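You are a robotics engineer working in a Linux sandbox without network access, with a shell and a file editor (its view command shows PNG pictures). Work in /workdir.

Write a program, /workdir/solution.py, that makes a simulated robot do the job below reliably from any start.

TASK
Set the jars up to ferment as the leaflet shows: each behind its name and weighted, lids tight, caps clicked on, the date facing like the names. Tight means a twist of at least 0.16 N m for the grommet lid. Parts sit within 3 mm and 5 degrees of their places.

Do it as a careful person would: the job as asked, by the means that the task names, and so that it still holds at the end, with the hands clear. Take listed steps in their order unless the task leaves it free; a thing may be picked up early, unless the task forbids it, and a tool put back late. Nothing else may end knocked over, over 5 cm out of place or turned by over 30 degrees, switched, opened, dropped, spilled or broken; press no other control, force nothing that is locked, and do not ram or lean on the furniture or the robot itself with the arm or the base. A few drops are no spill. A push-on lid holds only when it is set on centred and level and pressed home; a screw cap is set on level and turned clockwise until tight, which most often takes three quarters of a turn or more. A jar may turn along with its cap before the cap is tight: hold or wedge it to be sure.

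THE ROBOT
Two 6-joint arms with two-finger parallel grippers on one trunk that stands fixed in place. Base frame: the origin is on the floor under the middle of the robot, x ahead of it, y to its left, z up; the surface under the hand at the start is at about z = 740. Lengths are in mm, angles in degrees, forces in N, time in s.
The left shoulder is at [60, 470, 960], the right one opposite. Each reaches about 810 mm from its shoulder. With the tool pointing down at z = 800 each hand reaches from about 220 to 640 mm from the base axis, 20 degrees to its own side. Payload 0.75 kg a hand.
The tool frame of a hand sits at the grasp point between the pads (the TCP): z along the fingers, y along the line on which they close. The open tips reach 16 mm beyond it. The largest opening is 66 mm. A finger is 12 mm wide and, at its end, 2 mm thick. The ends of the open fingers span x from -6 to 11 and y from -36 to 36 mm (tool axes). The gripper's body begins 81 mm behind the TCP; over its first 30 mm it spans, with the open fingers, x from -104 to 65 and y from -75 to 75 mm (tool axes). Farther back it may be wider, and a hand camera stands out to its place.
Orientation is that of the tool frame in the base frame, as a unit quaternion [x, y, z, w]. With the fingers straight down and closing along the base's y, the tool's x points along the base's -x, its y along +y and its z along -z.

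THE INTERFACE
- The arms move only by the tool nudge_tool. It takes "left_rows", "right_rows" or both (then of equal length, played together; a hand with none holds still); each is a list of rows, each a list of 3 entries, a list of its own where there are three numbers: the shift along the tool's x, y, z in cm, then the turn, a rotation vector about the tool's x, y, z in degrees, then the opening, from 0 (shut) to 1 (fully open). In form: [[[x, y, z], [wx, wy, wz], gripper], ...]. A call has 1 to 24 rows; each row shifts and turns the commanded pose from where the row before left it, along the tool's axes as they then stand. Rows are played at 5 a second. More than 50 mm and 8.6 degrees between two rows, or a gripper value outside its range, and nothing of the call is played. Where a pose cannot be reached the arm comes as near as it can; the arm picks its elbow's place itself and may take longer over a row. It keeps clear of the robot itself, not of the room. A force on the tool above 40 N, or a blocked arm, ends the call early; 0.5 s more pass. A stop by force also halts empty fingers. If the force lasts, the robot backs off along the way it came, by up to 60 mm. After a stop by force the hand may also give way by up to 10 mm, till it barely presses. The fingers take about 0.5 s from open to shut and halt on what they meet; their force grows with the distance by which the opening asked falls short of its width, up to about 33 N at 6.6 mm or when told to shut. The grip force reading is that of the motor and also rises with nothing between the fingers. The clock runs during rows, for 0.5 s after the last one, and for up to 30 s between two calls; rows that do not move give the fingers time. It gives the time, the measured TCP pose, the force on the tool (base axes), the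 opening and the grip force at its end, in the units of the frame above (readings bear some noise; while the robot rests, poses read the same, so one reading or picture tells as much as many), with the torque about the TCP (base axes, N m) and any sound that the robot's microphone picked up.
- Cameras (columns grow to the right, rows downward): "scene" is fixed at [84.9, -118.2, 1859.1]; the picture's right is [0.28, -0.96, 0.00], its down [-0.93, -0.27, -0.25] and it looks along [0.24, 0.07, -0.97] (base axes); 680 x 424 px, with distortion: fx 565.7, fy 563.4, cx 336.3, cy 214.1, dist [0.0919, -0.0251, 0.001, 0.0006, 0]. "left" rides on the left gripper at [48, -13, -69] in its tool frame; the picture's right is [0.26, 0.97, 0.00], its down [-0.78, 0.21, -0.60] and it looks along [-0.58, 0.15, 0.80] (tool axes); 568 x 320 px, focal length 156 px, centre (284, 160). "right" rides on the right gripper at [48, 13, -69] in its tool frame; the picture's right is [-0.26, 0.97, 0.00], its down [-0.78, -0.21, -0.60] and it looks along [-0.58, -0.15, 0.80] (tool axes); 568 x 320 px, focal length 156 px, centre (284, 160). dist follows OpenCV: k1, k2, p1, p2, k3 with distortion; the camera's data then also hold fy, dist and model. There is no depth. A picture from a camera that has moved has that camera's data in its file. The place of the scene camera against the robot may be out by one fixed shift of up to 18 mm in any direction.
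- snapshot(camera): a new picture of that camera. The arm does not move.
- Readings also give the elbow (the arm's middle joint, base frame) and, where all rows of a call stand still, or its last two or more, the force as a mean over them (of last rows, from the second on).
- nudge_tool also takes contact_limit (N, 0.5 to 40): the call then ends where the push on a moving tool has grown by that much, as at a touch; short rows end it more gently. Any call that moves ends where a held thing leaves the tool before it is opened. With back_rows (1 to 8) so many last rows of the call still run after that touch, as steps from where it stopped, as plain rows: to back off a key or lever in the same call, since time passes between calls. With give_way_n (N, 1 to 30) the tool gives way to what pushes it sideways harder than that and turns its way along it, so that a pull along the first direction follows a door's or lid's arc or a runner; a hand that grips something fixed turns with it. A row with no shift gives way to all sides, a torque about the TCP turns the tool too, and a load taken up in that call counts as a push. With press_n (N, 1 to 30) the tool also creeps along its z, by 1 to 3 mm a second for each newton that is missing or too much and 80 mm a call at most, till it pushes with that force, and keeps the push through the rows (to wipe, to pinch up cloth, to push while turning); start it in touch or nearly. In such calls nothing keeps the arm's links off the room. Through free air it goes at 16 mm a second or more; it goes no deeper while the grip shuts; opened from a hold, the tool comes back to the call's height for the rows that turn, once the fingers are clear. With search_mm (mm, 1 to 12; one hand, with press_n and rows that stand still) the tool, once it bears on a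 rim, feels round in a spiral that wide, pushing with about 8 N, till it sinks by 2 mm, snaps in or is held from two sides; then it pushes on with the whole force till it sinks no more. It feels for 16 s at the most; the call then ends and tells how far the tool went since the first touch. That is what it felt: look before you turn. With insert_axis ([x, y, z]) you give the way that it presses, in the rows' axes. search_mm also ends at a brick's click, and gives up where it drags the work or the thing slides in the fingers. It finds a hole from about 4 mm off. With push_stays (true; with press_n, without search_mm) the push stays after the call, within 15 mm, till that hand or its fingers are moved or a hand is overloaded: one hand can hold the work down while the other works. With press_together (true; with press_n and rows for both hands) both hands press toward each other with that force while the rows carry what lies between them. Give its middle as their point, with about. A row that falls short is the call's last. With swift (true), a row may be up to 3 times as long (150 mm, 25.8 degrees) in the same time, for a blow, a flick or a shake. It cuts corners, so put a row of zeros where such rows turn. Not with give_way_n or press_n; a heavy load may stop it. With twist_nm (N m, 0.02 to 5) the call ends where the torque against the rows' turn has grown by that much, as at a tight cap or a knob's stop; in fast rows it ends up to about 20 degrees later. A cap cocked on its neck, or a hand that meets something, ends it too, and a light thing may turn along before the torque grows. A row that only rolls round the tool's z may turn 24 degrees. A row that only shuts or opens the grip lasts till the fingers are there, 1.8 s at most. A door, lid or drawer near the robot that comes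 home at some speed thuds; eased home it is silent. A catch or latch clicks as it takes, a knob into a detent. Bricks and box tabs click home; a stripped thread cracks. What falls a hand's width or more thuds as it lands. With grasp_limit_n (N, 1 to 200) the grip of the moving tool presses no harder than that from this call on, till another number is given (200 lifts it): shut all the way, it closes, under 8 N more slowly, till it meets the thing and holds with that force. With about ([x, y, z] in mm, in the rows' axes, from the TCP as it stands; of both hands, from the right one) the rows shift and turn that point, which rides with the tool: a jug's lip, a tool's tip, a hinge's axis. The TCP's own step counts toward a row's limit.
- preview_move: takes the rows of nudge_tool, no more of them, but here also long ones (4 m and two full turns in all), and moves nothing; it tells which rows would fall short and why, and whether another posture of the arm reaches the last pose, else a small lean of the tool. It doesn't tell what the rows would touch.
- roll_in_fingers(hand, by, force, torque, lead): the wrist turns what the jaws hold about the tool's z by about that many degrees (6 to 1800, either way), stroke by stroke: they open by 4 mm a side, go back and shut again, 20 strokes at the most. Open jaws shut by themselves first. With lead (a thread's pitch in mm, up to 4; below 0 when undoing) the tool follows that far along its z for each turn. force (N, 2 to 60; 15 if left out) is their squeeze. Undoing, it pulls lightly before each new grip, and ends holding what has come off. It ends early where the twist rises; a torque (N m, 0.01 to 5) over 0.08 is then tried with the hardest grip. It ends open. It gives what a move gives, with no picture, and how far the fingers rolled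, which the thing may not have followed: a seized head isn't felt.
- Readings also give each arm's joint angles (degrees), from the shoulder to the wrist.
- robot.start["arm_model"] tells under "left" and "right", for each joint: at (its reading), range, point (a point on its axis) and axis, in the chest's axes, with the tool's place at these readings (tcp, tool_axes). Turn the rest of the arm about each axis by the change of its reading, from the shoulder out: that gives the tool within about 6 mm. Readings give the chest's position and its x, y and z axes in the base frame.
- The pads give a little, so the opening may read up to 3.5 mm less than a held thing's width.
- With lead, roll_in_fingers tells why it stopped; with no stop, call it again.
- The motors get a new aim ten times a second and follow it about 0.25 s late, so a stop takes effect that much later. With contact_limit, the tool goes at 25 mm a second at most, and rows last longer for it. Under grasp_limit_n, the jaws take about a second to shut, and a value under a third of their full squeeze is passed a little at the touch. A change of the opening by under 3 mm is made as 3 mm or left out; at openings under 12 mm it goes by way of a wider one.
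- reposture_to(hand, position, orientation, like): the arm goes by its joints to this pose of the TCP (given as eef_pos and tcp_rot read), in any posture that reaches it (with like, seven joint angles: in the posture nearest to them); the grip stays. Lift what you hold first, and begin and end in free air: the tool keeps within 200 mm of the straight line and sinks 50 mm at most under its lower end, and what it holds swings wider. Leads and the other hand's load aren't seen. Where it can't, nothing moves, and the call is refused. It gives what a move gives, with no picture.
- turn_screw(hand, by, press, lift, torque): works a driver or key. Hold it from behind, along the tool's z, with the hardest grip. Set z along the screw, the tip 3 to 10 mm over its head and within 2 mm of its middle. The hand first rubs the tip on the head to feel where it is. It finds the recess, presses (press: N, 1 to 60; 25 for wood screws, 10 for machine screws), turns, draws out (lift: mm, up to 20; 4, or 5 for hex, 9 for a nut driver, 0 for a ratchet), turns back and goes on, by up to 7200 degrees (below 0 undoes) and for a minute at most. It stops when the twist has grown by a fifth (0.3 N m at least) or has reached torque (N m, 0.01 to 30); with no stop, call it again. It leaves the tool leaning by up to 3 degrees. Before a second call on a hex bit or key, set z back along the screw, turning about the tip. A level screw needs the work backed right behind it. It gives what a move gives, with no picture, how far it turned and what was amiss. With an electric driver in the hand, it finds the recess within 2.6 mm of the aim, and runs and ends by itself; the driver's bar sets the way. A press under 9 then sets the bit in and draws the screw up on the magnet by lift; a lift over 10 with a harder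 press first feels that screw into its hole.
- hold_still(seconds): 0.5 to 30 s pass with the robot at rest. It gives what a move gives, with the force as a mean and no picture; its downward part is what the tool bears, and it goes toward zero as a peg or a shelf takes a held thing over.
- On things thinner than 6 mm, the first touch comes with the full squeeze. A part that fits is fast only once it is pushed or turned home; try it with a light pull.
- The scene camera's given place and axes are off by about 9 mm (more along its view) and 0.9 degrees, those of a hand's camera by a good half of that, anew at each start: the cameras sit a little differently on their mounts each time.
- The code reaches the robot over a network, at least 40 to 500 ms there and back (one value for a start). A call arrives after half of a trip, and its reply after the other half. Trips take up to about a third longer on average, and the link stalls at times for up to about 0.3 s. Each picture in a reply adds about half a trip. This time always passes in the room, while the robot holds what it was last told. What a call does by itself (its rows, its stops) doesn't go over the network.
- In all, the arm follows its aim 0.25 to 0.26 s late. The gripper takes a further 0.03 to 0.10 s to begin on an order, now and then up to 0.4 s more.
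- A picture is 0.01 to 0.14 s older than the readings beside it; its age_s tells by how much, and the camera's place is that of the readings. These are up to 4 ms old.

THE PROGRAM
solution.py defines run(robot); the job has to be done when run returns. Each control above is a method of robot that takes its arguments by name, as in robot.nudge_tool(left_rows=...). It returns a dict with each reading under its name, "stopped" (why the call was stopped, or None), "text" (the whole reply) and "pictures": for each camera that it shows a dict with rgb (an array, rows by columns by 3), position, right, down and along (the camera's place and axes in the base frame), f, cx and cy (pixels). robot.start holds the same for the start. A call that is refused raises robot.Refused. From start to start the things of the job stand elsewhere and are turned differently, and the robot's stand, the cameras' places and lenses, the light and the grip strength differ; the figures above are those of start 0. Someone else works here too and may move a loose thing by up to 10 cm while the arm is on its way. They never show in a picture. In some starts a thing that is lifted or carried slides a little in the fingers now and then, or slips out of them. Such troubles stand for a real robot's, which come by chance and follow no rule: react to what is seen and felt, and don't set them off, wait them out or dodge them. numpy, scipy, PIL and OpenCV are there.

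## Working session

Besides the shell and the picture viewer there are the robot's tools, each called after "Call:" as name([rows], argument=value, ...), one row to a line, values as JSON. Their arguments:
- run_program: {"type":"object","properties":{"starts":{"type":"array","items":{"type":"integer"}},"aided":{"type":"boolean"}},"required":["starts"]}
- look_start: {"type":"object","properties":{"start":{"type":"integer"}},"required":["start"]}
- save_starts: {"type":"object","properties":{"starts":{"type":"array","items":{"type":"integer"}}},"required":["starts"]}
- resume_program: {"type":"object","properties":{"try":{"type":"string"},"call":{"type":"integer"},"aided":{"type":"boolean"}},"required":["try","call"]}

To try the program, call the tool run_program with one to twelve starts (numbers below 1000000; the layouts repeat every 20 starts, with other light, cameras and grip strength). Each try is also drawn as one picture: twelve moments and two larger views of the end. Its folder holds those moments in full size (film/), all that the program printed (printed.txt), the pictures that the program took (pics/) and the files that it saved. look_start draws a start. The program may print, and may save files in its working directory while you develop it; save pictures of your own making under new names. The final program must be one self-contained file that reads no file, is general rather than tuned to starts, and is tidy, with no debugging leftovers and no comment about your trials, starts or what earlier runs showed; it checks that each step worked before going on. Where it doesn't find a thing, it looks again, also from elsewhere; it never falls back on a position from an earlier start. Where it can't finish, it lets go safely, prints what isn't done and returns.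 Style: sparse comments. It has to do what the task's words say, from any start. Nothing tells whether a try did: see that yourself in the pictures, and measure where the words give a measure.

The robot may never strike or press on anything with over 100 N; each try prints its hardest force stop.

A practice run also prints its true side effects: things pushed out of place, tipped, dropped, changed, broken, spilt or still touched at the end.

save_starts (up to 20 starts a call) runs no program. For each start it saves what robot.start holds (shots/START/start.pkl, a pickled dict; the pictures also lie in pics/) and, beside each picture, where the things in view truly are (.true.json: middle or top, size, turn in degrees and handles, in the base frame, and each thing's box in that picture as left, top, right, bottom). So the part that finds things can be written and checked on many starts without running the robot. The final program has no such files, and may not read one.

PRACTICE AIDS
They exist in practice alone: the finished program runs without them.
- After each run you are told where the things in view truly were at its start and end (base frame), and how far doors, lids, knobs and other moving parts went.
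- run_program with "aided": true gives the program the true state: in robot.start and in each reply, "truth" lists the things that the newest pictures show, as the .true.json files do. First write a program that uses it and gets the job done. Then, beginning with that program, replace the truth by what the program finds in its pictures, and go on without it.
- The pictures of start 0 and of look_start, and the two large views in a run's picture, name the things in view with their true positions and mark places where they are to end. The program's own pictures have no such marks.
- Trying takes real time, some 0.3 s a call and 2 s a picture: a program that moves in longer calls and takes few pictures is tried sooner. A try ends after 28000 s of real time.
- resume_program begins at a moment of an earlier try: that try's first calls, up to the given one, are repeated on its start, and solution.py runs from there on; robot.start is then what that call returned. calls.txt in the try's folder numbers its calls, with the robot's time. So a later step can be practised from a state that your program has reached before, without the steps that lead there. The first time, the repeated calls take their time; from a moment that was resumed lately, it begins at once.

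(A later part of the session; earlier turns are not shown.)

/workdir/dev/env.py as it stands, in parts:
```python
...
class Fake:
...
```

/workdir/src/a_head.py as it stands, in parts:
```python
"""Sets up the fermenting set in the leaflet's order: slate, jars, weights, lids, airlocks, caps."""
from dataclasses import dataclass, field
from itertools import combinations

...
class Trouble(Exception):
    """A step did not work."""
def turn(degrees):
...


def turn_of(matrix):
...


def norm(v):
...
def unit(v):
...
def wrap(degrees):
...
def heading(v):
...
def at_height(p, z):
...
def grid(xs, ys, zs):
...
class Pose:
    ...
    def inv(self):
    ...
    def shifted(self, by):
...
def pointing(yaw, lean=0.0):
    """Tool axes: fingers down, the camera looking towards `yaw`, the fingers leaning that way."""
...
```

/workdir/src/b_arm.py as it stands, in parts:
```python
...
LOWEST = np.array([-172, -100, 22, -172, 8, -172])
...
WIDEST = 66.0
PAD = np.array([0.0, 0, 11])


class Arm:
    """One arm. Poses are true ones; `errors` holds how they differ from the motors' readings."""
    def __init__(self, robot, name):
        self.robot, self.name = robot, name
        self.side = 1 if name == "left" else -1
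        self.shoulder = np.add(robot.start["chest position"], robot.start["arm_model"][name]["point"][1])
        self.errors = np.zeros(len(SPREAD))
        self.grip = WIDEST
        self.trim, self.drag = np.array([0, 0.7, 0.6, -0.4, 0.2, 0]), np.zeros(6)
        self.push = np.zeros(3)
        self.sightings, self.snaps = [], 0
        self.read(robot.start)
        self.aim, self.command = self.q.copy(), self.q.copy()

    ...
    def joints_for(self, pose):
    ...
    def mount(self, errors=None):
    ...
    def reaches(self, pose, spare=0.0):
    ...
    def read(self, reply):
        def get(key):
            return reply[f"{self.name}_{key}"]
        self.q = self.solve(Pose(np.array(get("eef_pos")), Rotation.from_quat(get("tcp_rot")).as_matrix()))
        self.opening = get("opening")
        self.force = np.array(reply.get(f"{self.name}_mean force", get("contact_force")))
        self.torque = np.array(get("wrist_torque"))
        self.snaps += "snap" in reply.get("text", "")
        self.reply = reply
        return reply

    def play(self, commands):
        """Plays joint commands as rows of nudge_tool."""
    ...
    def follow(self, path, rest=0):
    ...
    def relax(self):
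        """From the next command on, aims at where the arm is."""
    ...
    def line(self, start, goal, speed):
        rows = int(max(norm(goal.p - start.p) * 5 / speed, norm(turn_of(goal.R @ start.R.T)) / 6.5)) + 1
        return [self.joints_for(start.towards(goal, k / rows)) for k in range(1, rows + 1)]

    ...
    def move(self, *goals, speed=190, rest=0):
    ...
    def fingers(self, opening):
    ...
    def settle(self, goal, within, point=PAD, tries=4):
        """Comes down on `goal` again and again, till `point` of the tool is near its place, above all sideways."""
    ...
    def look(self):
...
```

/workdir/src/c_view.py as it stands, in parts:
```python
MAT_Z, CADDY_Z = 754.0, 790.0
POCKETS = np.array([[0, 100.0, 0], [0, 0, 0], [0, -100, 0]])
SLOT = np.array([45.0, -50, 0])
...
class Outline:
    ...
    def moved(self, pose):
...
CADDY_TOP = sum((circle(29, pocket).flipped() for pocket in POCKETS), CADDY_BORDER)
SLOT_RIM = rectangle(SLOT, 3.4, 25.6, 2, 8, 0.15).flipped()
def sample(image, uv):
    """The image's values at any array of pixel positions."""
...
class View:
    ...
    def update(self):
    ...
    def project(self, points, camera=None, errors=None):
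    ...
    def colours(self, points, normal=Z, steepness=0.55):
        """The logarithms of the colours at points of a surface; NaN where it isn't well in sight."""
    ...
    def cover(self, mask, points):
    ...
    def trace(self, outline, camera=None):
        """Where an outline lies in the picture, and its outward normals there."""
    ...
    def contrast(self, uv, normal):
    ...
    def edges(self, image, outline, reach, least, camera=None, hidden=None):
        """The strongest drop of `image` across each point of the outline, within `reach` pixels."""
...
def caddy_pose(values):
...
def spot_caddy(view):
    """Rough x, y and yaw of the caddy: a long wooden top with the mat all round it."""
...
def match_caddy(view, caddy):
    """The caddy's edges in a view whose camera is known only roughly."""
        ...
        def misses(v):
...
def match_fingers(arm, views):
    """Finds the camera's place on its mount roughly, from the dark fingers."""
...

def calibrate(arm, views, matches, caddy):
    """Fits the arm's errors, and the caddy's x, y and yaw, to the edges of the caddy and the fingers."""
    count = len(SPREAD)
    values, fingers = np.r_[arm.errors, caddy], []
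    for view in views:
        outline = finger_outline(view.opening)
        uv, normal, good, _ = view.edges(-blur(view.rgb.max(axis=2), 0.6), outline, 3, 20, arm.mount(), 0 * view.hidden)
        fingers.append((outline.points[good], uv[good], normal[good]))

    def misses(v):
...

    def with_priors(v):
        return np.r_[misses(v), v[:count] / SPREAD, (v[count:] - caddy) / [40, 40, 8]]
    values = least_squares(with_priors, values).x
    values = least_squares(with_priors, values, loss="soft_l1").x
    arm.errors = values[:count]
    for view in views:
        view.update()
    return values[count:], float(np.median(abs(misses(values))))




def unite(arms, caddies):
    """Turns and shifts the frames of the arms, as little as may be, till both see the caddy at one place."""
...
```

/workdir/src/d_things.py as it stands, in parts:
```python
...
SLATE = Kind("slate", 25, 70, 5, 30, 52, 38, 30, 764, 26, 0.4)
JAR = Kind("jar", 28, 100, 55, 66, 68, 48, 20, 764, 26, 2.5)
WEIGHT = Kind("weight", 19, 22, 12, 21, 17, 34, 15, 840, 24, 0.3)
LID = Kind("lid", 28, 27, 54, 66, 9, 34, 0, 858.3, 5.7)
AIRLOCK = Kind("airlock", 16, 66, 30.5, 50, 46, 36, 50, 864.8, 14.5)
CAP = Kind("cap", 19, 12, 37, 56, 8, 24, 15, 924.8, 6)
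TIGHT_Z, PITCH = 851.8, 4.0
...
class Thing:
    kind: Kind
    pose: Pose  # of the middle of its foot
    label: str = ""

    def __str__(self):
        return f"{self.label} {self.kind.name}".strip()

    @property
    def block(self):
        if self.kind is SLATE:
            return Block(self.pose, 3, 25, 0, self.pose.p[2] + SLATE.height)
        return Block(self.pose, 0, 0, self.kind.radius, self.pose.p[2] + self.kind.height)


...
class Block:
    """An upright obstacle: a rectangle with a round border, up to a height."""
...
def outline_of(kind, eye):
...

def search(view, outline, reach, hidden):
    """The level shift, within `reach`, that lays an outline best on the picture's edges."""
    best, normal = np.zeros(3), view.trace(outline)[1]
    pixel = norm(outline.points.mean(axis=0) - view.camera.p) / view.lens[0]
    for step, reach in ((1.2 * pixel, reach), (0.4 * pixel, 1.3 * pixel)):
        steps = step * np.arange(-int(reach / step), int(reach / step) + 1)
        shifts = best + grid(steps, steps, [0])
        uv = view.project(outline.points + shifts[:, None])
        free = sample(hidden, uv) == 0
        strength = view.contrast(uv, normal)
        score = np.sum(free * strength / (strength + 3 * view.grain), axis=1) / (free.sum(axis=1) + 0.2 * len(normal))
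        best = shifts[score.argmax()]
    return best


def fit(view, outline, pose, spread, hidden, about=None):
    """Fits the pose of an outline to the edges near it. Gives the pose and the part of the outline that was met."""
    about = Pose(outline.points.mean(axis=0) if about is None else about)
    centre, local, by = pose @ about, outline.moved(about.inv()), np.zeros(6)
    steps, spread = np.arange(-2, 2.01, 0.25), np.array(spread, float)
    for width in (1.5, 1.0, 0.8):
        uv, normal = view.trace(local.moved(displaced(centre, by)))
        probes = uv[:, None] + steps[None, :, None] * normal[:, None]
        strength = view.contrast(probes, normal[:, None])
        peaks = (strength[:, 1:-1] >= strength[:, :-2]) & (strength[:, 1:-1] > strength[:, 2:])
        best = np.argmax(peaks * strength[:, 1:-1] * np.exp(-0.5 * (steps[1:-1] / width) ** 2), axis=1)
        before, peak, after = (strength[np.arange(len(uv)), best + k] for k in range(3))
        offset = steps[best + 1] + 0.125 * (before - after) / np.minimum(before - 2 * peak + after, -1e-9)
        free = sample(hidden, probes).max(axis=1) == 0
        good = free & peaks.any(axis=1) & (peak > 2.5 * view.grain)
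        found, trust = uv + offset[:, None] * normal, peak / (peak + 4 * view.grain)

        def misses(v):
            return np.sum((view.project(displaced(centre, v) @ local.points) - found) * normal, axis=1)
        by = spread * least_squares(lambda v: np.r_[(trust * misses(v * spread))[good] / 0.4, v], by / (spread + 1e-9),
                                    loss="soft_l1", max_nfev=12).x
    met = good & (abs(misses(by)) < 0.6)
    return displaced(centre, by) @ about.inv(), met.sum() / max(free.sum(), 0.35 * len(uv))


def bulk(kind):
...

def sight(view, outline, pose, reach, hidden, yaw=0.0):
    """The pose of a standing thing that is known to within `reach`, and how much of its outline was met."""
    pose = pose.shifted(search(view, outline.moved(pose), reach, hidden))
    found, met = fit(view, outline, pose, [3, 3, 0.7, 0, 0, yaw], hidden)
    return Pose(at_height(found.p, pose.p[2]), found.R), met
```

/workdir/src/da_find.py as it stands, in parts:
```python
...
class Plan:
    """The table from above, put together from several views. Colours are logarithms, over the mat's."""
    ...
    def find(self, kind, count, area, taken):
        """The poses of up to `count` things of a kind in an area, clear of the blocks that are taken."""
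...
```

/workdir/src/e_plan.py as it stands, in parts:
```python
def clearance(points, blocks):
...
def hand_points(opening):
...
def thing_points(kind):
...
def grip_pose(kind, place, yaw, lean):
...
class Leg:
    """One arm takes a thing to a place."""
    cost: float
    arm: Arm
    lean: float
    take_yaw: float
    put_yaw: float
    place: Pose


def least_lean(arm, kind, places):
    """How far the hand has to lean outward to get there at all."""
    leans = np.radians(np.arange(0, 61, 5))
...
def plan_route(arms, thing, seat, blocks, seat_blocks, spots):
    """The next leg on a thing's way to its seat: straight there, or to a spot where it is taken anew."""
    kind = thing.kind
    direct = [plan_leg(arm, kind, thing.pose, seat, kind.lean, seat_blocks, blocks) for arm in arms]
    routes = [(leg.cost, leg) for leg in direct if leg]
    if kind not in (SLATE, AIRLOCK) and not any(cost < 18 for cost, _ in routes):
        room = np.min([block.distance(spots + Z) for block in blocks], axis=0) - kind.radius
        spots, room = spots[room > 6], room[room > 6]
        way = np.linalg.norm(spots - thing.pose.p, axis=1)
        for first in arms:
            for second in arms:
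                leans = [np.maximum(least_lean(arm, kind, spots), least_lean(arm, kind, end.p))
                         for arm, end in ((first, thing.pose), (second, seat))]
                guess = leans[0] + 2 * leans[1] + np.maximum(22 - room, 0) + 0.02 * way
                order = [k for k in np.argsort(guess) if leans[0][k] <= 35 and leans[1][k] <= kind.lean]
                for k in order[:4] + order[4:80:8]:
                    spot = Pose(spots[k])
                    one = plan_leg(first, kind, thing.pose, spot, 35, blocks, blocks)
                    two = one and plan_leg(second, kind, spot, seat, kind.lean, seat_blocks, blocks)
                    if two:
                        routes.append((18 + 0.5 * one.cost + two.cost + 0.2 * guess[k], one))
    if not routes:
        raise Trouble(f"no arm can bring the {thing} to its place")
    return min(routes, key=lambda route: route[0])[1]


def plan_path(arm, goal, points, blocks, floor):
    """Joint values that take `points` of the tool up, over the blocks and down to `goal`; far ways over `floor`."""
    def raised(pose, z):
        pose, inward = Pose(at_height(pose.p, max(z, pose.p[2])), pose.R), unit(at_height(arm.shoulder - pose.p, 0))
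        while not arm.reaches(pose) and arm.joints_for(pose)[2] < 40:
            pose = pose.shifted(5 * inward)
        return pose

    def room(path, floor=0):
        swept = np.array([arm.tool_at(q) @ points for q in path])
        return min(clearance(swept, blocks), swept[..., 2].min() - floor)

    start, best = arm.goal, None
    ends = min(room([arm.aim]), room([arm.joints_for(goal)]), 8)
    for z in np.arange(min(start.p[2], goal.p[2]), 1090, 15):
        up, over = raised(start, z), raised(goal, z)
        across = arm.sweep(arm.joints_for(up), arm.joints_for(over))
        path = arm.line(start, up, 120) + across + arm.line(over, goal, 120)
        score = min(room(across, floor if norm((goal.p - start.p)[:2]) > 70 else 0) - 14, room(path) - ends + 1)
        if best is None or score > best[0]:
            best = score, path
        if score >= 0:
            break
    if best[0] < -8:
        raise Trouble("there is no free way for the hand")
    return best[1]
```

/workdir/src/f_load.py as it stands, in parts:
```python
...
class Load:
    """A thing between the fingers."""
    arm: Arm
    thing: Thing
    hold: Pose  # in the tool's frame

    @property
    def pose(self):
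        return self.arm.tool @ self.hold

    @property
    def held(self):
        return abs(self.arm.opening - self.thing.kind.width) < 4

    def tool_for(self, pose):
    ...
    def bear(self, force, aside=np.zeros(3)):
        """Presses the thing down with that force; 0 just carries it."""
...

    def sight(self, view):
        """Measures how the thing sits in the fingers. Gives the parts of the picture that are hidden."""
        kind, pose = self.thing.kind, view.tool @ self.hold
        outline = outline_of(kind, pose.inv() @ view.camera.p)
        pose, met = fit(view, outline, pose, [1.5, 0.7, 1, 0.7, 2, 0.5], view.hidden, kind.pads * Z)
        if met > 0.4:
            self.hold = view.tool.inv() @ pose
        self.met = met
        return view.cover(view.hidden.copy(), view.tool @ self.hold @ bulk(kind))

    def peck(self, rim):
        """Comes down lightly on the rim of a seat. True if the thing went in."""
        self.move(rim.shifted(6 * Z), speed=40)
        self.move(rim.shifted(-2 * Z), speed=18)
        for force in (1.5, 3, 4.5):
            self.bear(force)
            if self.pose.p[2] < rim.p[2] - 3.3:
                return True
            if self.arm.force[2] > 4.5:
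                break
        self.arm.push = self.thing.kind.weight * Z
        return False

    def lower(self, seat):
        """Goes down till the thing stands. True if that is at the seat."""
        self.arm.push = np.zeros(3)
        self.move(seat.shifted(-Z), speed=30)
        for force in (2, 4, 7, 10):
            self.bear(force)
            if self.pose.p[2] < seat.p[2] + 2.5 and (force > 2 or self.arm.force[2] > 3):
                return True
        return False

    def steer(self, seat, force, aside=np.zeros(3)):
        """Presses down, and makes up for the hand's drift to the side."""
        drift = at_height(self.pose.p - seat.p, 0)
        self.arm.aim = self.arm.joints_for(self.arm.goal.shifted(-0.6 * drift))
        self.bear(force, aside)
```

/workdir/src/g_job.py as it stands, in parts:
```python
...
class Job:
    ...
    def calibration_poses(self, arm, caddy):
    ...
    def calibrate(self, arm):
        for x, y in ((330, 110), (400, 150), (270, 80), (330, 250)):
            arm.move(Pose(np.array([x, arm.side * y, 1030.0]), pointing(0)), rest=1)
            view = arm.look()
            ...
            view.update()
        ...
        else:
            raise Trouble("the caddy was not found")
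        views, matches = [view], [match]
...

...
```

```bash
cd /workdir && python - <<'EOF'
p='src/d_things.py'; s=open(p).read()
a=s.index('def search('); b=s.index('def fit(')
s=s[:a]+'''def best_laid(view, candidates, normal, hidden):
    """Which of the candidates, each the points of an outline, lies best on the picture's edges."""
    uv = view.project(candidates)
    free, strength = sample(hidden, uv) == 0, view.contrast(uv, normal)
    score = np.sum(free * strength / (strength + 3 * view.grain), axis=1)
    return np.argmax(score / (free.sum(axis=1) + 0.2 * len(normal)))


def search(view, outline, reach, hidden):
    """The level shift, within `reach`, that lays an outline best on the picture's edges."""
    best, normal = np.zeros(3), view.trace(outline)[1]
    pixel = norm(outline.points.mean(axis=0) - view.camera.p) / view.lens[0]
    for step, reach in ((1.2 * pixel, reach), (0.4 * pixel, 1.3 * pixel)):
        steps = step * np.arange(-int(reach / step), int(reach / step) + 1)
        shifts = best + grid(steps, steps, [0])
        best = shifts[best_laid(view, outline.points + shifts[:, None], normal, hidden)]
    return best


'''+s[b:]
s=s.replace('''    label: str = ""

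    def __str__(self):
        return f"{self.label} {self.kind.name}".strip()
''','''    hue: float = 0.0
    place: int = None  # the pocket that a jar belongs in

    def __str__(self):
        return self.kind.name
''')
open(p,'w').write(s)

p='src/f_load.py'; s=open(p).read()
a=s.index('    def sight('); b=s.index('    def peck(')
s=s[:a]+'''    def sight(self, view):
        """Measures how the thing sits in the fingers. Gives the parts of the picture that are hidden."""
        kind = self.thing.kind

        def refined(hold):
            pose = view.tool @ hold
            outline = outline_of(kind, pose.inv() @ view.camera.p)
            pose, met = fit(view, outline, pose, [1.5, 0.7, 1, 0.7, 2, 0.5], view.hidden, kind.pads * Z)
            return view.tool.inv() @ pose, met

        hold, met = refined(self.hold)
        if met < 0.75:
            outline = outline_of(kind, self.hold.inv() @ view.arm.mount().p)
            slid = [Pose(PAD + x * X + z * Z, turn(tip * Y)) @ self.hold.shifted(-PAD)
                    for x, z, tip in grid(np.arange(-6, 6.1, 1.2), np.arange(-4.5, 12.1, 1.5), np.arange(-18, 19, 3))]
            candidates = view.tool @ np.array([other @ outline.points for other in slid])
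            normal = view.trace(outline.moved(view.tool @ self.hold))[1]
            other, better = refined(slid[best_laid(view, candidates, normal, view.hidden)])
            if better > met + 0.12:
                hold, met = other, better
        if met > 0.4:
            self.hold = hold
        self.met = met
        return view.cover(view.hidden.copy(), view.tool @ self.hold @ bulk(kind))

'''+s[b:]
s=s.replace('''            if self.pose.p[2] < seat.p[2] + 2.5 and (force > 2 or self.arm.force[2] > 3):
''','''            down = self.pose.p[2] < seat.p[2] + min(self.thing.kind.depth / 2, 6)
            if down and (force > 4 or self.arm.force[2] > 3):
''')
s=s.replace('''    def steer(self, seat, force, aside=np.zeros(3)):
        """Presses down, and makes up for the hand's drift to the side."""
        drift = at_height(self.pose.p - seat.p, 0)
        self.arm.aim = self.arm.joints_for(self.arm.goal.shifted(-0.6 * drift))
        self.bear(force, aside)
''','''    def steer(self, seat, force):
        """Presses down, and makes up for the hand's drift to the side."""
        drift = at_height(self.pose.p - seat.p, 0)
        self.arm.aim = self.arm.joints_for(self.arm.goal.shifted(-0.6 * drift))
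        self.bear(force)

    def click(self, seat, most):
        """Presses harder and harder till a snap is heard, and eases off."""
        force = 3
        while force < most and not self.arm.snapped:
            force += 3
            self.steer(seat, force)
        for force in (*range(force - 6, 1, -6), 1):
            self.steer(seat, force)
''')
s=s.replace('''    hold: Pose  # in the tool's frame
''','''    hold: Pose  # in the tool's frame
    seated: bool = False
''')
open(p,'w').write(s)

p='src/b_arm.py'; s=open(p).read()
s=s.replace("self.sightings, self.snaps = [], 0","self.sightings, self.snapped = [], False")
s=s.replace('self.snaps += "snap" in reply.get("text", "")','self.snapped |= "snap" in reply.get("text", "")')
s=s.replace('''        rows = int(max(norm(goal.p - start.p) * 5 / speed, norm(turn_of(goal.R @ start.R.T)) / 6.5)) + 1''','''        rows = int(max(norm(goal.p - start.p) * 5 / speed, norm(turn_of(goal.R @ start.R.T)) / 6.5)) + 1''')
s=s.replace('''PAD = np.array([0.0, 0, 11])
''','''PAD, TIPS = np.array([0.0, 0, 11]), np.array([2.0, 0, 16.8])
''')
open(p,'w').write(s)
EOF
cat > src/g_scene.py <<'EOF'


PLACES = np.vstack([POCKETS, SLOT])
COUNTS = {CAP: 3, LID: 3, JAR: 3, WEIGHT: 3, AIRLOCK: 3, SLATE: 1}
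CONTENTS = grid(range(-14, 15, 4), range(-14, 15, 4), [76])
NAME_PLATE = grid([-44], range(-32, 33, 4), range(-21, -6, 2))


class Scene:
    """What is known of the table, and how the hands get about over it."""

    def __init__(self, robot):
        self.arms = [Arm(robot, "left"), Arm(robot, "right")]
        self.caddy = self.mat = self.load = None
        self.things, self.stacks = [], [[] for _ in PLACES]
        self.fixtures = [Block(Pose(np.zeros(3)), 900, 900, 0, 900)]

    def loose(self, kind=None):
        placed = sum(self.stacks, [])
        return [thing for thing in self.things if thing not in placed and kind in (None, thing.kind)]

    def blocks(self, *without):
        caddy = [Block(self.caddy @ Pose(8 * X), 52, 150, 0, CADDY_Z)] if self.caddy else []
        return caddy + self.fixtures + [thing.block for thing in self.things if thing not in without]

    def spots(self):
        """Places on the mat where a thing can be set down for a while."""
        xs, ys = (np.arange(-half + 30, half - 29, step) for half, step in ((self.mat.half_x, 6), (self.mat.half_y, 12)))
        return self.mat.pose @ grid(xs, ys, [MAT_Z - CADDY_Z])

    def travel(self, arm, goal):
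        load = self.load if self.load and self.load.arm is arm else None
        points = hand_points(arm.opening if load else max(arm.grip, arm.opening))
        if load:
            points = np.vstack([points, load.hold @ thing_points(load.thing.kind)])
        floor = max((thing.block.top for thing in self.loose() if not load or thing is not load.thing), default=0)
        arm.follow(plan_path(arm, goal, points, self.blocks(load and load.thing), floor))

    def park(self, arm):
        place = Pose(arm.shoulder + [250, 20 * arm.side, 50], pointing(0))
        if norm(arm.tool.p - place.p) > 30:
            self.travel(arm, place)

    def make_room(self, arm):
        self.park(self.arms[arm is self.arms[0]])

    def view_from(self, arm, pose):
        """Looks from that pose, or from as near to it as the arm gets."""
        while not arm.reaches(pose, 6) and arm.joints_for(pose)[2] < 45:
            pose = pose.shifted(10 * unit(at_height(arm.shoulder - pose.p, 0)))
        self.travel(arm, pose)
        arm.play([arm.command])
        return arm.look()

    def view_over(self, arm, point, yaw):
        return self.view_from(arm, Pose(at_height(point - 45 * turn(yaw * Z)[:, 0], 1000), pointing(yaw)))

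    def view_half(self, arm, caddy, shift):
        return [self.view_over(arm, caddy @ [x + shift, arm.side * (y + shift), 0], arm.side * (yaw + shift))
                for x, y, yaw in ((40, 110, 0), (130, 230, -20), (120, 350, -35), (40, 290, 0))]

    def calibrate(self, arm):
        """Learns the arm's errors from the caddy's edges. Gives the caddy's x, y and yaw, and the views."""
        for x, y in ((330, 110), (400, 150), (270, 80), (330, 250), (400, 40)):
            arm.move(Pose(np.array([x, arm.side * y, 1030.0]), pointing(0)), rest=1)
            view = arm.look()
            match_fingers(arm, [view])
            view.update()
            values = spot_caddy(view)
            match = values is not None and match_caddy(view, caddy_pose(values))
            if match:
                break
        else:
            raise Trouble("the caddy was not found")
        views, matches = [view], [match]
        values = calibrate(arm, views, matches, values)
        for pose in calibration_poses(arm, caddy_pose(values)):
            arm.move(pose, rest=1)
            views.append(arm.look())
            matches.append(match_caddy(views[-1], caddy_pose(values)))
            match_fingers(arm, views)
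            values = calibrate(arm, views, matches, values)
        if sum(map(bool, matches)) < 4:
            raise Trouble(f"the {arm.name} camera does not make out the caddy")
        return values, views

    def survey(self):
        caddies, views = [], []
        for arm in self.arms:
            self.make_room(arm)
            values, seen = self.calibrate(arm)
            caddies.append(values)
            views += seen + self.view_half(arm, caddy_pose(values), 0)
        self.caddy = unite(self.arms, caddies)
        for shift in (30, -30, None):
            if self.take_stock(views):
                break
            if shift is None:
                raise Trouble("not all parts were found")
            views += self.view_all(shift)
        self.note_fixtures()
        self.read_names()

    def view_all(self, shift):
        views = []
        for arm in self.arms:
            self.make_room(arm)
            views += self.view_half(arm, self.caddy, shift)
        return views

    def take_stock(self, views):
        for view in views:
            view.update()
        plan = Plan(views, self.caddy)
        self.mat, self.things = plan.mat(), []
        for kind, count in COUNTS.items():
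            taken = self.blocks()[:1] + [thing.block for thing in self.things]
            self.things += [Thing(kind, pose) for pose in plan.find(kind, count, self.mat, taken)]
        for jar in self.loose(JAR):
            jar.hue = plan.hue(jar.pose @ CONTENTS)
        return len(self.things) == sum(COUNTS.values())

    def note_fixtures(self):
        """The robot's platform, the leaflet that leans behind the mat, and the stands of the airlocks and the slate."""
        self.fixtures = [Block(Pose(np.zeros(3)), 172, 700, 0, 825)]
        self.fixtures += [Block(self.mat.pose @ Pose((self.mat.half_x + 145 + 25 * k) * X), 115, 700, 0, 830 + 60 * k)
                          for k in range(4)]
        self.fixtures += [Block(Pose(thing.pose.p, self.caddy.R), 18, 36, 0, 778)
                          for thing in self.things if thing.kind in (SLATE, AIRLOCK)]

    def read_names(self):
        """The name plates have the colours of the jars' contents, so both sort alike by hue."""
        arm = min(self.arms, key=lambda arm: norm(arm.shoulder - self.caddy.p))
        self.make_room(arm)
        for back in (70, 50, 90):
            view = self.view_from(arm, Pose(self.caddy @ [-back, 0, 115], pointing(self.caddy.yaw, 25)))
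            plates = [view.colours(self.caddy @ (NAME_PLATE + pocket), -self.caddy.R[:, 0], 0.2) for pocket in POCKETS]
            hues = [np.median(plate[:, 1] - plate[:, 0]) for plate in plates]
            self.hues = hues
            if np.diff(np.sort(hues)).min() > 0.08:
                for jar, place in zip(sorted(self.loose(JAR), key=lambda jar: jar.hue), np.argsort(hues)):
                    jar.place = place
                return
        raise Trouble("the names could not be read")

    def seek(self, thing):
        """Finds a thing anew: round the place where it was, then all over the mat."""
        arm, last = min(self.arms, key=lambda arm: norm(arm.shoulder - thing.pose.p)), thing.pose.p
        self.make_room(arm)
        views = [self.view_over(arm, last + [x, y, 0], yaw) for x, y, yaw in ((0, 75, -15), (45, 0, 0), (-10, -75, 15))]
        for area in (Block(Pose(last), 0, 0, 130, np.inf), self.mat, None):
            if area is None:
                raise Trouble(f"the {thing} was not found")
            if area is self.mat:
                views += self.view_all(0)
            plan = Plan(views, self.caddy)
            taken = self.blocks()[:1] + [other.block for other in self.things if other is not thing]
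            found = plan.find(thing.kind, 3, area, taken)
            if thing.kind is JAR:
                found = [pose for pose in found if abs(plan.hue(pose @ CONTENTS) - thing.hue) < 0.13]
            if found:
                thing.pose = found[0]
                return

    def locate(self, view, thing, reach, hidden=None):
        outline = outline_of(thing.kind, thing.pose.inv() @ view.camera.p)
        hidden = view.hidden if hidden is None else hidden
        pose, met = sight(view, outline, thing.pose, reach, hidden, 3.0 * (thing.kind is SLATE))
        if met > 0.45:
            thing.pose = pose
        self.met = met
        return met > 0.45

    def locate_caddy(self, view, place, hidden):
        outline = CADDY_TOP + SLOT_RIM
        outline = outline[np.linalg.norm(outline.points - PLACES[place], axis=1) < 85]
        for thing in sum(self.stacks, []):
            view.cover(hidden, thing.pose @ bulk(thing.kind))
        pose, met = sight(view, outline, self.caddy, 4, hidden, 0.7)
        if met > 0.45:
            self.caddy = pose
        self.met = met
        return met > 0.45
EOF
python - <<'EOF'
p='/workdir/src/c_view.py'; s=open(p).read()
s=s.replace("    return values[count:], float(np.median(abs(misses(values))))","    return values[count:]")
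s=s.replace('''def calibrate(arm, views''','''def calibration_poses(arm, caddy):
    for turned, lean, distance, along in ((0, 10, 190, 20), (-45, 20, 125, 60), (55, 0, 135, 80),
                                          (10, -15, 130, 70), (85, 20, 150, 30), (0, 30, 140, -30)):
        for nearer in range(0, 200, 20):
            target = caddy @ [8, arm.side * (along + nearer), 0]
            axes = pointing(heading(target - arm.shoulder) + arm.side * turned, lean)
            pose = Pose(target - axes @ [25, 0, distance], axes)
            if arm.reaches(pose, 6):
                yield pose
                break


def calibrate(arm, views''')
open(p,'w').write(s)
EOF
rm src/g_job.py; cat > src/h_job.py <<'EOF'


STEPS = ([(SLATE, 3)] + [(kind, k) for kind in (JAR, WEIGHT, LID) for k in (2, 1, 0)]
         + [(kind, k) for kind in (AIRLOCK, CAP) for k in (0, 1, 2)])
SWING = 160  # degrees that the wrist turns to either side


class Job(Scene):
    def __init__(self, robot):
        super().__init__(robot)
        self.arm = self.thing = self.leg = None  # those at work

    def base(self, kind, place):
        """The thing that the next one is set on, if it isn't the caddy."""
        stack = self.stacks[place]
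        return None if kind in (SLATE, JAR) else stack[0] if kind in (WEIGHT, LID) else stack[-1]

    def seat(self, kind, place):
        base = self.base(kind, place)
        return Pose(at_height(base.pose.p if base else self.caddy @ PLACES[place], kind.seat), self.caddy.R)

    def grasp(self, yaw, lean):
        """Looks at the thing from close by and shuts the fingers on it."""
        arm, thing, kind, expected = self.arm, self.thing, self.thing.kind, self.thing.pose.p
        self.make_room(arm)
        arm.grip = kind.gap
        hover = grip_pose(kind, expected, yaw, lean).shifted(kind.lift * Z)
        self.travel(arm, hover)
        arm.settle(hover, 3, tries=2)
        if not self.locate(arm.look(), thing, 8) or norm(thing.pose.p - expected) > 7:
            raise Trouble(f"the {thing} is not where it was")
        if kind is SLATE:
            yaw += wrap(2 * (thing.pose.yaw + 90 - yaw)) / 2
        grip = grip_pose(kind, thing.pose.p, yaw, lean)
        arm.settle(grip.shifted((kind.lift - 6) * Z), 1.2)
        leeway = np.array([2.5, 2.5, 5] if kind.height > 50 else [2, 2.5, 2])
        for attempt in range(8):
            arm.move(grip.shifted(5 * Z), speed=50)
            arm.move(grip, speed=15)
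            miss = (arm.tool @ PAD - grip @ PAD) @ turn(yaw * Z)
            if np.all(abs(miss) < leeway * (1 + 0.07 * attempt)):
                break
            arm.trim += np.clip(0.5 * (arm.aim - arm.q), -1, 1)
            arm.move(grip.shifted(12 * Z), speed=40)
        else:
            raise Trouble(f"the fingers did not get round the {thing}")
        hold = arm.tool.inv() @ Pose(thing.pose.p, thing.pose.R if kind is SLATE else turn(arm.tool.yaw * Z))
        hold.p[1] = 0
        arm.fingers(0)
        self.load = Load(arm, thing, hold)
        if not self.load.held:
            raise Trouble(f"the fingers missed the {thing}")
        return self.load

    def release(self):
        """Opens the fingers on the standing thing and draws back."""
        load, arm, thing = self.load, self.arm, self.thing
        arm.drag[:] = 0
        load.bear(1)
        thing.pose = Pose(at_height(load.pose.p, thing.pose.p[2]), turn(load.pose.yaw * Z))
        arm.push, self.load = np.zeros(3), None
        arm.fingers(thing.kind.gap)
        arm.move(arm.goal.shifted(thing.kind.lift * Z), speed=60, rest=1)

    def see_standing(self):
        for _ in range(3):
            if self.locate(self.arm.look(), self.thing, 6):
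                return
            self.arm.move(self.arm.goal.shifted(8 * Z) @ Pose(np.zeros(3), turn(8 * Z)), speed=60, rest=1)
        raise Trouble(f"the {self.thing} does not stand where it was set")

    def set_down(self, place):
        load = self.load
        self.travel(load.arm, load.tool_for(place.shifted(25 * Z)))
        load.settle(place.shifted(25 * Z), 3, 2)
        load.sight(load.arm.look())
        load.move(place.shifted(12 * Z), speed=50)
        if not load.lower(place):
            raise Trouble(f"the {load.thing} cannot be set down")
        load.thing.pose = place
        self.release()
        self.see_standing()

    def aim_at(self, place, axes):
        """Holds the load beside its seat and measures both in one picture."""
        load, arm, kind = self.load, self.arm, self.thing.kind
        base, seat = self.base(kind, place), Pose(self.seat(kind, place).p, axes)
        tool = load.tool_for(seat.shifted((kind.depth + 20) * Z))
        points = np.vstack([hand_points(kind.width), load.hold @ thing_points(kind)])
        for aside in (1, -1, 0):
            beside = tool.shifted(aside * arm.side * (2 * kind.radius + 8) * tool.R[:, 1] * (kind is not SLATE))
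            if aside and not (arm.reaches(beside, 2) and clearance(beside @ points, self.blocks(load.thing)) > 8):
                continue
            self.travel(arm, beside)
            arm.settle(beside, 4, tries=1)
            view = arm.look()
            hidden = load.sight(view)
            if self.locate(view, base, 5, hidden) if base else self.locate_caddy(view, place, hidden):
                return Pose(self.seat(kind, place).p, self.caddy.R if kind is SLATE else axes)
        raise Trouble(f"the seat of the {load.thing} is not in sight")

    def insert(self, place, axes):
        """Sets the load into its seat, feeling for the way in."""
        load, kind = self.load, self.thing.kind
        for attempt in range(12):
            seat = self.aim_at(place, axes)
            spread = min(0.25 * attempt, 1.6) * turn(137.5 * attempt * Z)[:, 0]
            rim = seat.shifted(kind.depth * Z + spread)
            load.move(rim.shifted(16 * Z), rim.shifted(10 * Z), speed=70)
            load.settle(rim.shifted(10 * Z), 0.5, 6)
            if any(load.peck(rim) for _ in range(3)) and load.lower(seat):
                load.thing.pose, load.seated = seat, True
                return
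            load.arm.push = kind.weight * Z
            load.move(rim.shifted(16 * Z), speed=40)
        raise Trouble(f"the {load.thing} did not go into its seat")

    def centre(self, seat):
        """Sets the weight down anew till it lies in the middle."""
        load = self.load
        for _ in range(8):
            miss = at_height(load.pose.p - seat.p, 0)
            if norm(miss) < 0.9:
                break
            goal = Pose(at_height((load.arm.goal @ load.hold).p - 0.6 * miss, seat.p[2]), seat.R)
            load.arm.push = np.zeros(3)
            load.move(goal.shifted(7 * Z), speed=40)
            load.lower(goal)

    def bring(self, place):
        """Brings the thing into its seat, by way of a free spot where one grasp won't do. Ends holding it."""
        thing, kind = self.thing, self.thing.kind
        for _ in range(4):
            seat = self.seat(kind, place)
            if not self.load:
                self.leg = plan_route(self.arms, thing, seat, self.blocks(thing),
                                      self.blocks(thing, *self.stacks[place]), self.spots())
                self.arm = self.leg.arm
                self.grasp(self.leg.take_yaw, self.leg.lean)
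                self.arm.push, self.arm.snapped = kind.weight * Z, False
                self.arm.move(self.arm.goal.shifted(kind.lift * Z), speed=60)
            if self.leg.last:
                yaw = heading(seat.p - self.arm.shoulder) + SWING if kind is LID else self.leg.put_yaw
                return self.insert(place, seat.R if kind is SLATE else turn(yaw * Z))
            self.set_down(Pose(self.leg.place.p, turn(self.leg.put_yaw * Z)))
        raise Trouble(f"the {thing} did not get to its place")

    def screw(self):
        """Turns the lid down, pressing the jar against its pocket so that it can't turn along."""
        lid, arm = self.thing, self.arm
        inward, yaw = unit(at_height(arm.shoulder - lid.pose.p, 0)), heading(lid.pose.p - arm.shoulder) + SWING
        free, total = [], 0
        for down, aside in ((4, 0), (8, 6), (11, 7.5), (14, 9)):
            load = self.load or self.grasp(yaw, 0)
            load.seated, start = True, lid.pose.p
            load.move(Pose(start, turn(yaw * Z)), speed=30)
            load.bear(down, aside * inward)
            turned = tight = 0
            while turned < 2 * SWING and tight < 2:
                turned = min(turned + (80 if not aside else 10 if tight else 32), 2 * SWING)
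                lid.pose = Pose(at_height(start, max(start[2] - PITCH * turned / 360, TIGHT_Z)))
                load.move(Pose(lid.pose.p, turn((yaw - turned) * Z)), rest=bool(aside))
                twist = arm.torque[2]
                self.twists.append((down, turned, twist, load.pose.p - start))
                if not aside:
                    free.append(twist)
                tight = tight + 1 if twist > min(np.median(free), 0.12) + 0.18 else 0
            total += turned
            load.move(Pose(lid.pose.p, turn((yaw - turned + 1.5 * bool(tight)) * Z)))
            self.release()
            self.see_standing()
            if tight >= 2 and total > 440:
                return
        raise Trouble("the lid did not get tight")

    def click(self):
        """Presses the cap home: as it is held, and else with the shut fingers on its top."""
        cap, arm = self.thing, self.arm
        if self.load:
            self.load.click(cap.pose, 24)
            self.release()
            self.see_standing()
        if not arm.snapped:
            axes = pointing(heading(cap.pose.p - arm.shoulder), self.leg.lean)
            tool = Pose(cap.pose.p + CAP.height * Z - axes @ TIPS, axes)
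            finger = Load(arm, cap, tool.inv() @ cap.pose)
            arm.grip = 0
            self.travel(arm, tool.shifted(18 * Z))
            finger.settle(cap.pose.shifted(10 * Z), 1, 4)
            finger.move(cap.pose, speed=20)
            finger.click(cap.pose, 30)
            arm.push, arm.grip = np.zeros(3), CAP.gap
            arm.move(grip_pose(CAP, cap.pose.p, arm.goal.yaw, self.leg.lean).shifted(CAP.lift * Z), speed=40, rest=2)
            self.see_standing()
        if not arm.snapped:
            raise Trouble("the cap did not click")

    def draw_back(self):
        """After a mishap: lets go of what stands or is lost, and lifts the hand."""
        arm, load = self.arm, self.load
        if load and (load.seated or not load.held):
            if not load.seated:
                load.thing.pose = Pose(at_height(load.pose.p, load.thing.pose.p[2]), load.thing.pose.R)
            self.load = None
        arm.push = self.thing.kind.weight * Z * bool(self.load)
        arm.relax()
        if not self.load:
            arm.fingers(self.thing.kind.gap)
        arm.move(within_reach(arm, arm.goal.shifted(self.thing.kind.lift * Z)), speed=50)

    def keep_trying(self, step, tries, seek=False):
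        for _ in range(tries - 1):
            try:
                return step()
            except Trouble as trouble:
                print(f"{trouble}; trying again")
                self.draw_back()
                if seek and not self.load:
                    self.seek(self.thing)
        return step()

    def fit_in(self, kind, place):
        seat = self.seat(kind, place)
        self.thing = min((thing for thing in self.loose(kind) if thing.place in (None, place)),
                         key=lambda thing: norm(thing.pose.p - seat.p))
        self.keep_trying(lambda: self.bring(place), 7, seek=True)
        if kind is LID:
            self.keep_trying(self.screw, 3)
        elif kind is CAP:
            self.keep_trying(self.click, 3)
        else:
            if kind is WEIGHT:
                self.centre(self.thing.pose)
            self.release()
            self.see_standing()
        self.stacks[place].append(self.thing)

    def work(self):
        self.survey()
        for kind, place in STEPS:
            self.fit_in(kind, place)
        for arm in self.arms:
            self.park(arm)
EOF
python - <<'EOF'
p='/workdir/src/e_plan.py'; s=open(p).read()
s=s.replace('''    place: Pose


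def least_lean''','''    place: Pose
    last: bool = False


def least_lean''')
s=s.replace('''    routes = [(leg.cost, leg) for leg in direct if leg]''','''    routes = [(leg.cost, replace(leg, last=True)) for leg in direct if leg]''')
s=s.replace('''def plan_path(arm, goal, points, blocks, floor):
    """Joint values that take `points` of the tool up, over the blocks and down to `goal`; far ways over `floor`."""
    def raised(pose, z):
        pose, inward = Pose(at_height(pose.p, max(z, pose.p[2])), pose.R), unit(at_height(arm.shoulder - pose.p, 0))
        while not arm.reaches(pose) and arm.joints_for(pose)[2] < 40:
            pose = pose.shifted(5 * inward)
        return pose
''','''def within_reach(arm, pose, spare=0.0):
    """The pose, drawn in towards the shoulder as far as need be."""
    while arm.joints_for(pose)[2] < LOWEST[2] + spare + 0.1:
        pose = pose.shifted(4 * unit(at_height(arm.shoulder - pose.p, 0)))
    return pose


def plan_path(arm, goal, points, blocks, floor):
    """Joint values that take `points` of the tool up, over the blocks and down to `goal`; far ways over `floor`."""
    def raised(pose, z):
        return within_reach(arm, Pose(at_height(pose.p, max(z, pose.p[2])), pose.R))
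''')
open(p,'w').write(s)
p='/workdir/src/a_head.py'; s=open(p).read()
s=s.replace("from dataclasses import dataclass, field\n","from dataclasses import dataclass, field, replace\n")
open(p,'w').write(s)
p='/workdir/src/g_scene.py'; s=open(p).read()
s=s.replace('''        while not arm.reaches(pose, 6) and arm.joints_for(pose)[2] < 45:
            pose = pose.shifted(10 * unit(at_height(arm.shoulder - pose.p, 0)))
        self.travel(arm, pose)
''','''        self.travel(arm, within_reach(arm, pose, 8))
''')
open(p,'w').write(s)
EOF
cat > dev/plan2.py <<'EOF'
exec(open('/workdir/dev/env.py').read())
import pickle,json,time
np.set_printoptions(precision=0)
K={k.name:k for k in COUNTS}
for s in map(int,sys.argv[1:]):
    start=load('020_start4')[0][2]; T={}
    for f in glob.glob(f'/workdir/shots/{s}/**/*.true.json',recursive=True):
        d=json.load(open(f))
        for t in (d if isinstance(d,list) else d.get('things',d.get('truth',[]))): T[tuple(t['centre'])]=t
    job=Job(Fake(start)); A=np.array([t['centre'] for t in T.values() if t['name']=='airlock']); c=np.round((A.mean(0)[:2]-[155,-290])/50)*50
    job.caddy=caddy_pose([*c,0]); job.mat=Block(job.caddy@Pose(50*X),157,417,0,np.inf)
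    for t in T.values():
        k=K.get(t['name'].split()[-1])
        if k: job.things.append(Thing(k,Pose(np.array(t['centre'])-k.height/2*Z),0,{'chili':0,'green':1,'carrot':2}.get(t['name'].split()[-2]) if k is JAR else None))
    job.note_fixtures(); out=''; t0=time.time()
    for kind,place in STEPS:
        seat=job.seat(kind,place); L=[t for t in job.loose(kind) if t.place in (None,place)]
        if not L: out+=f' {kind.name[0]}?'; job.stacks[place].append(Thing(kind,seat)); continue
        th=min(L,key=lambda t:norm(t.pose.p-seat.p)); out+=' '+kind.name[0]+':'
        try:
            for _ in range(4):
                leg=plan_route(job.arms,th,seat,job.blocks(th),job.blocks(th,*job.stacks[place]),job.spots()); th.pose=leg.place; out+=f'{leg.arm.name[0].upper()}{leg.lean}'+('' if leg.cost<0.6*leg.lean+8 else f'({leg.cost-0.6*leg.lean:.0f})')
                if leg.last: break
        except Trouble: out+='FAIL'; th.pose=seat
        job.stacks[place].append(th)
    print(s,c,out,round(time.time()-t0))
EOF
python dev/plan2.py 0 1 2 3 4 5 6 7 8 9 & python dev/plan2.py 10 11 12 13 14 15 16 17 18 19; wait
```

```text
0 [300.  50.]  s:R0 j:L0 j:L0 j:L0 w:L0 w:L0 w:L0 l:L0 l:L0 l:R20(22)L0 a:R30 a:R5 a:R0 c:R10L0 c:R5 c:R0 4
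1 [ 350. -100.]  s:R0(10) j:L0R0 j:L15 j:L0 w:L10R0 w:L0R0 w:L0 l:R0 l:R10R0 l:R15R0 a:R0 a:R0 a:R5 c:R0 c:R0 c:R0 6
2 [ 350. -100.]  s:R0(10) j:L0R0 j:L15 j:L0 w:L10R0 w:L0R0 w:L0 l:R0 l:R0(12) l:R15R0 a:R0 a:R0 a:R5 c:R0 c:R0 c:R0 6
3 [300.  50.]  s:R0 j:L0 j:L0 j:L0 w:L0 w:L0 w:L0 l:R0 l:L0 l:L0 a:R30 a:R5 a:R0 c:R10L0 c:R5 c:R0 2
4 [400. -50.]  s:R0(9) j:L0R15 j:L10 j:L0 w:L15R15 w:L15 w:L0 l:R0 l:R20R0 l:L15L0 a:R15 a:R0 a:R5 c:R35L0 c:R0 c:R0 4
5 [300.   0.]  s:R0 j:L10 j:L0 j:L0 w:L10 w:L0 w:L0 l:R0 l:L0 l:L0 a:R15 a:R0 a:R0 c:R15 c:R0 c:R0 0
6 [ 350. -100.]  s:R0(10) j:L0R0 j:L15 j:L0 w:L10R0 w:L0R0 w:L0 l:R0 l:R0 l:R15R0 a:R0 a:R0 a:R5 c:R0 c:R0 c:R0 5
7 [300. -50.]  s:R0(8) j:L5R0 j:L0 j:L0 w:L10R0 w:L0 w:L0 l:R0 l:R0 l:L0 a:R5 a:R0 a:R5 c:R5 c:R0 c:R0 2
8 [300. -50.]  s:R0(8) j:L0R0 j:L0 j:L0 w:L5(11)R0 w:L0 w:L0 l:R0 l:R0 l:L0 a:R5 a:R0 a:R5 c:R5 c:R0 c:R0 2
9 [ 400. -150.]  s:R0(11) j:L0R0 j:L15R0 j:L10 w:R15(13) w:L0R0 w:L15 l:R0 l:R0 l:R15R0 a:R0 a:R5 a:R5 c:R0 c:R0 c:R0 4
10 [300. -50.]  s:R0(8) j:L0R0 j:L0 j:L0 w:L0R0 w:L0 w:L0 l:R0 l:R0 l:L0 a:R5 a:R0 a:R5 c:R5 c:R0 c:R0 2
11 [300.  50.]  s:R0 j:L0 j:L0 j:L0 w:L0 w:L0 w:L0 l:R0 l:L10L0 l:L0(19) a:R30 a:R5 a:R0 c:R10L0 c:R5 c:R0 6
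12 [ 350. -100.]  s:R0(10) j:L0R0 j:L15 j:L0 w:L10R0 w:L0R0 w:L0 l:R0 l:R0 l:R15R0 a:R0 a:R0 a:R5 c:R0 c:R0 c:R0 5
13 [400.  50.]  s:R10 j:L10 j:L0 j:L0 w:L15 w:L0 w:L0 l:R20R0 l:L25L0 l:L0 a:R40 a:R15 a:R0 c:R35L15(19) c:R35L15(19) c:R0 10
14 [300. -50.]  s:R0(8) j:L0R0 j:L0 j:L0 w:L0(10)R0 w:L0 w:L0 l:R0 l:R0 l:L0 a:R5 a:R0 a:R5 c:R5 c:R0 c:R0 2
15 [ 400. -100.]  s:R0(10) j:L0R5 j:L0R5 j:L0 w:L10R5 w:L10R5 w:L0 l:R0 l:R10R0 l:L30(10)L0 a:R5 a:R0 a:R5 c:R5 c:R0 c:R0 7
16 [ 300. -100.]  s:R0(9) j:L0R0 j:L10 j:L0 w:L0R5 w:L10 w:L0 l:R0 l:R0(21) l:R10R0 a:R0 a:R0 a:R5 c:R0 c:R0 c:R0 6
17 [300. -50.]  s:R0(8) j:L0R0 j:L0 j:L0 w:L0R0 w:L0 w:L0 l:R0 l:R0 l:L0 a:R5 a:R0 a:R5 c:R5 c:R0 c:R0 2
18 [300. -50.]  s:R0(8) j:L0R0 j:L0 j:L0 w:L0R0 w:L0 w:L0 l:R0 l:R0 l:L0 a:R5 a:R0 a:R5 c:R5(8) c:R0 c:R0 2
19 [ 300. -100.]  s:R0(9) j:L0R0 j:L10 j:L0 w:L0R5 w:L10 w:L0 l:R0 l:R0 l:R10R0 a:R0 a:R0 a:R5 c:R0 c:R0 c:R0 4
```

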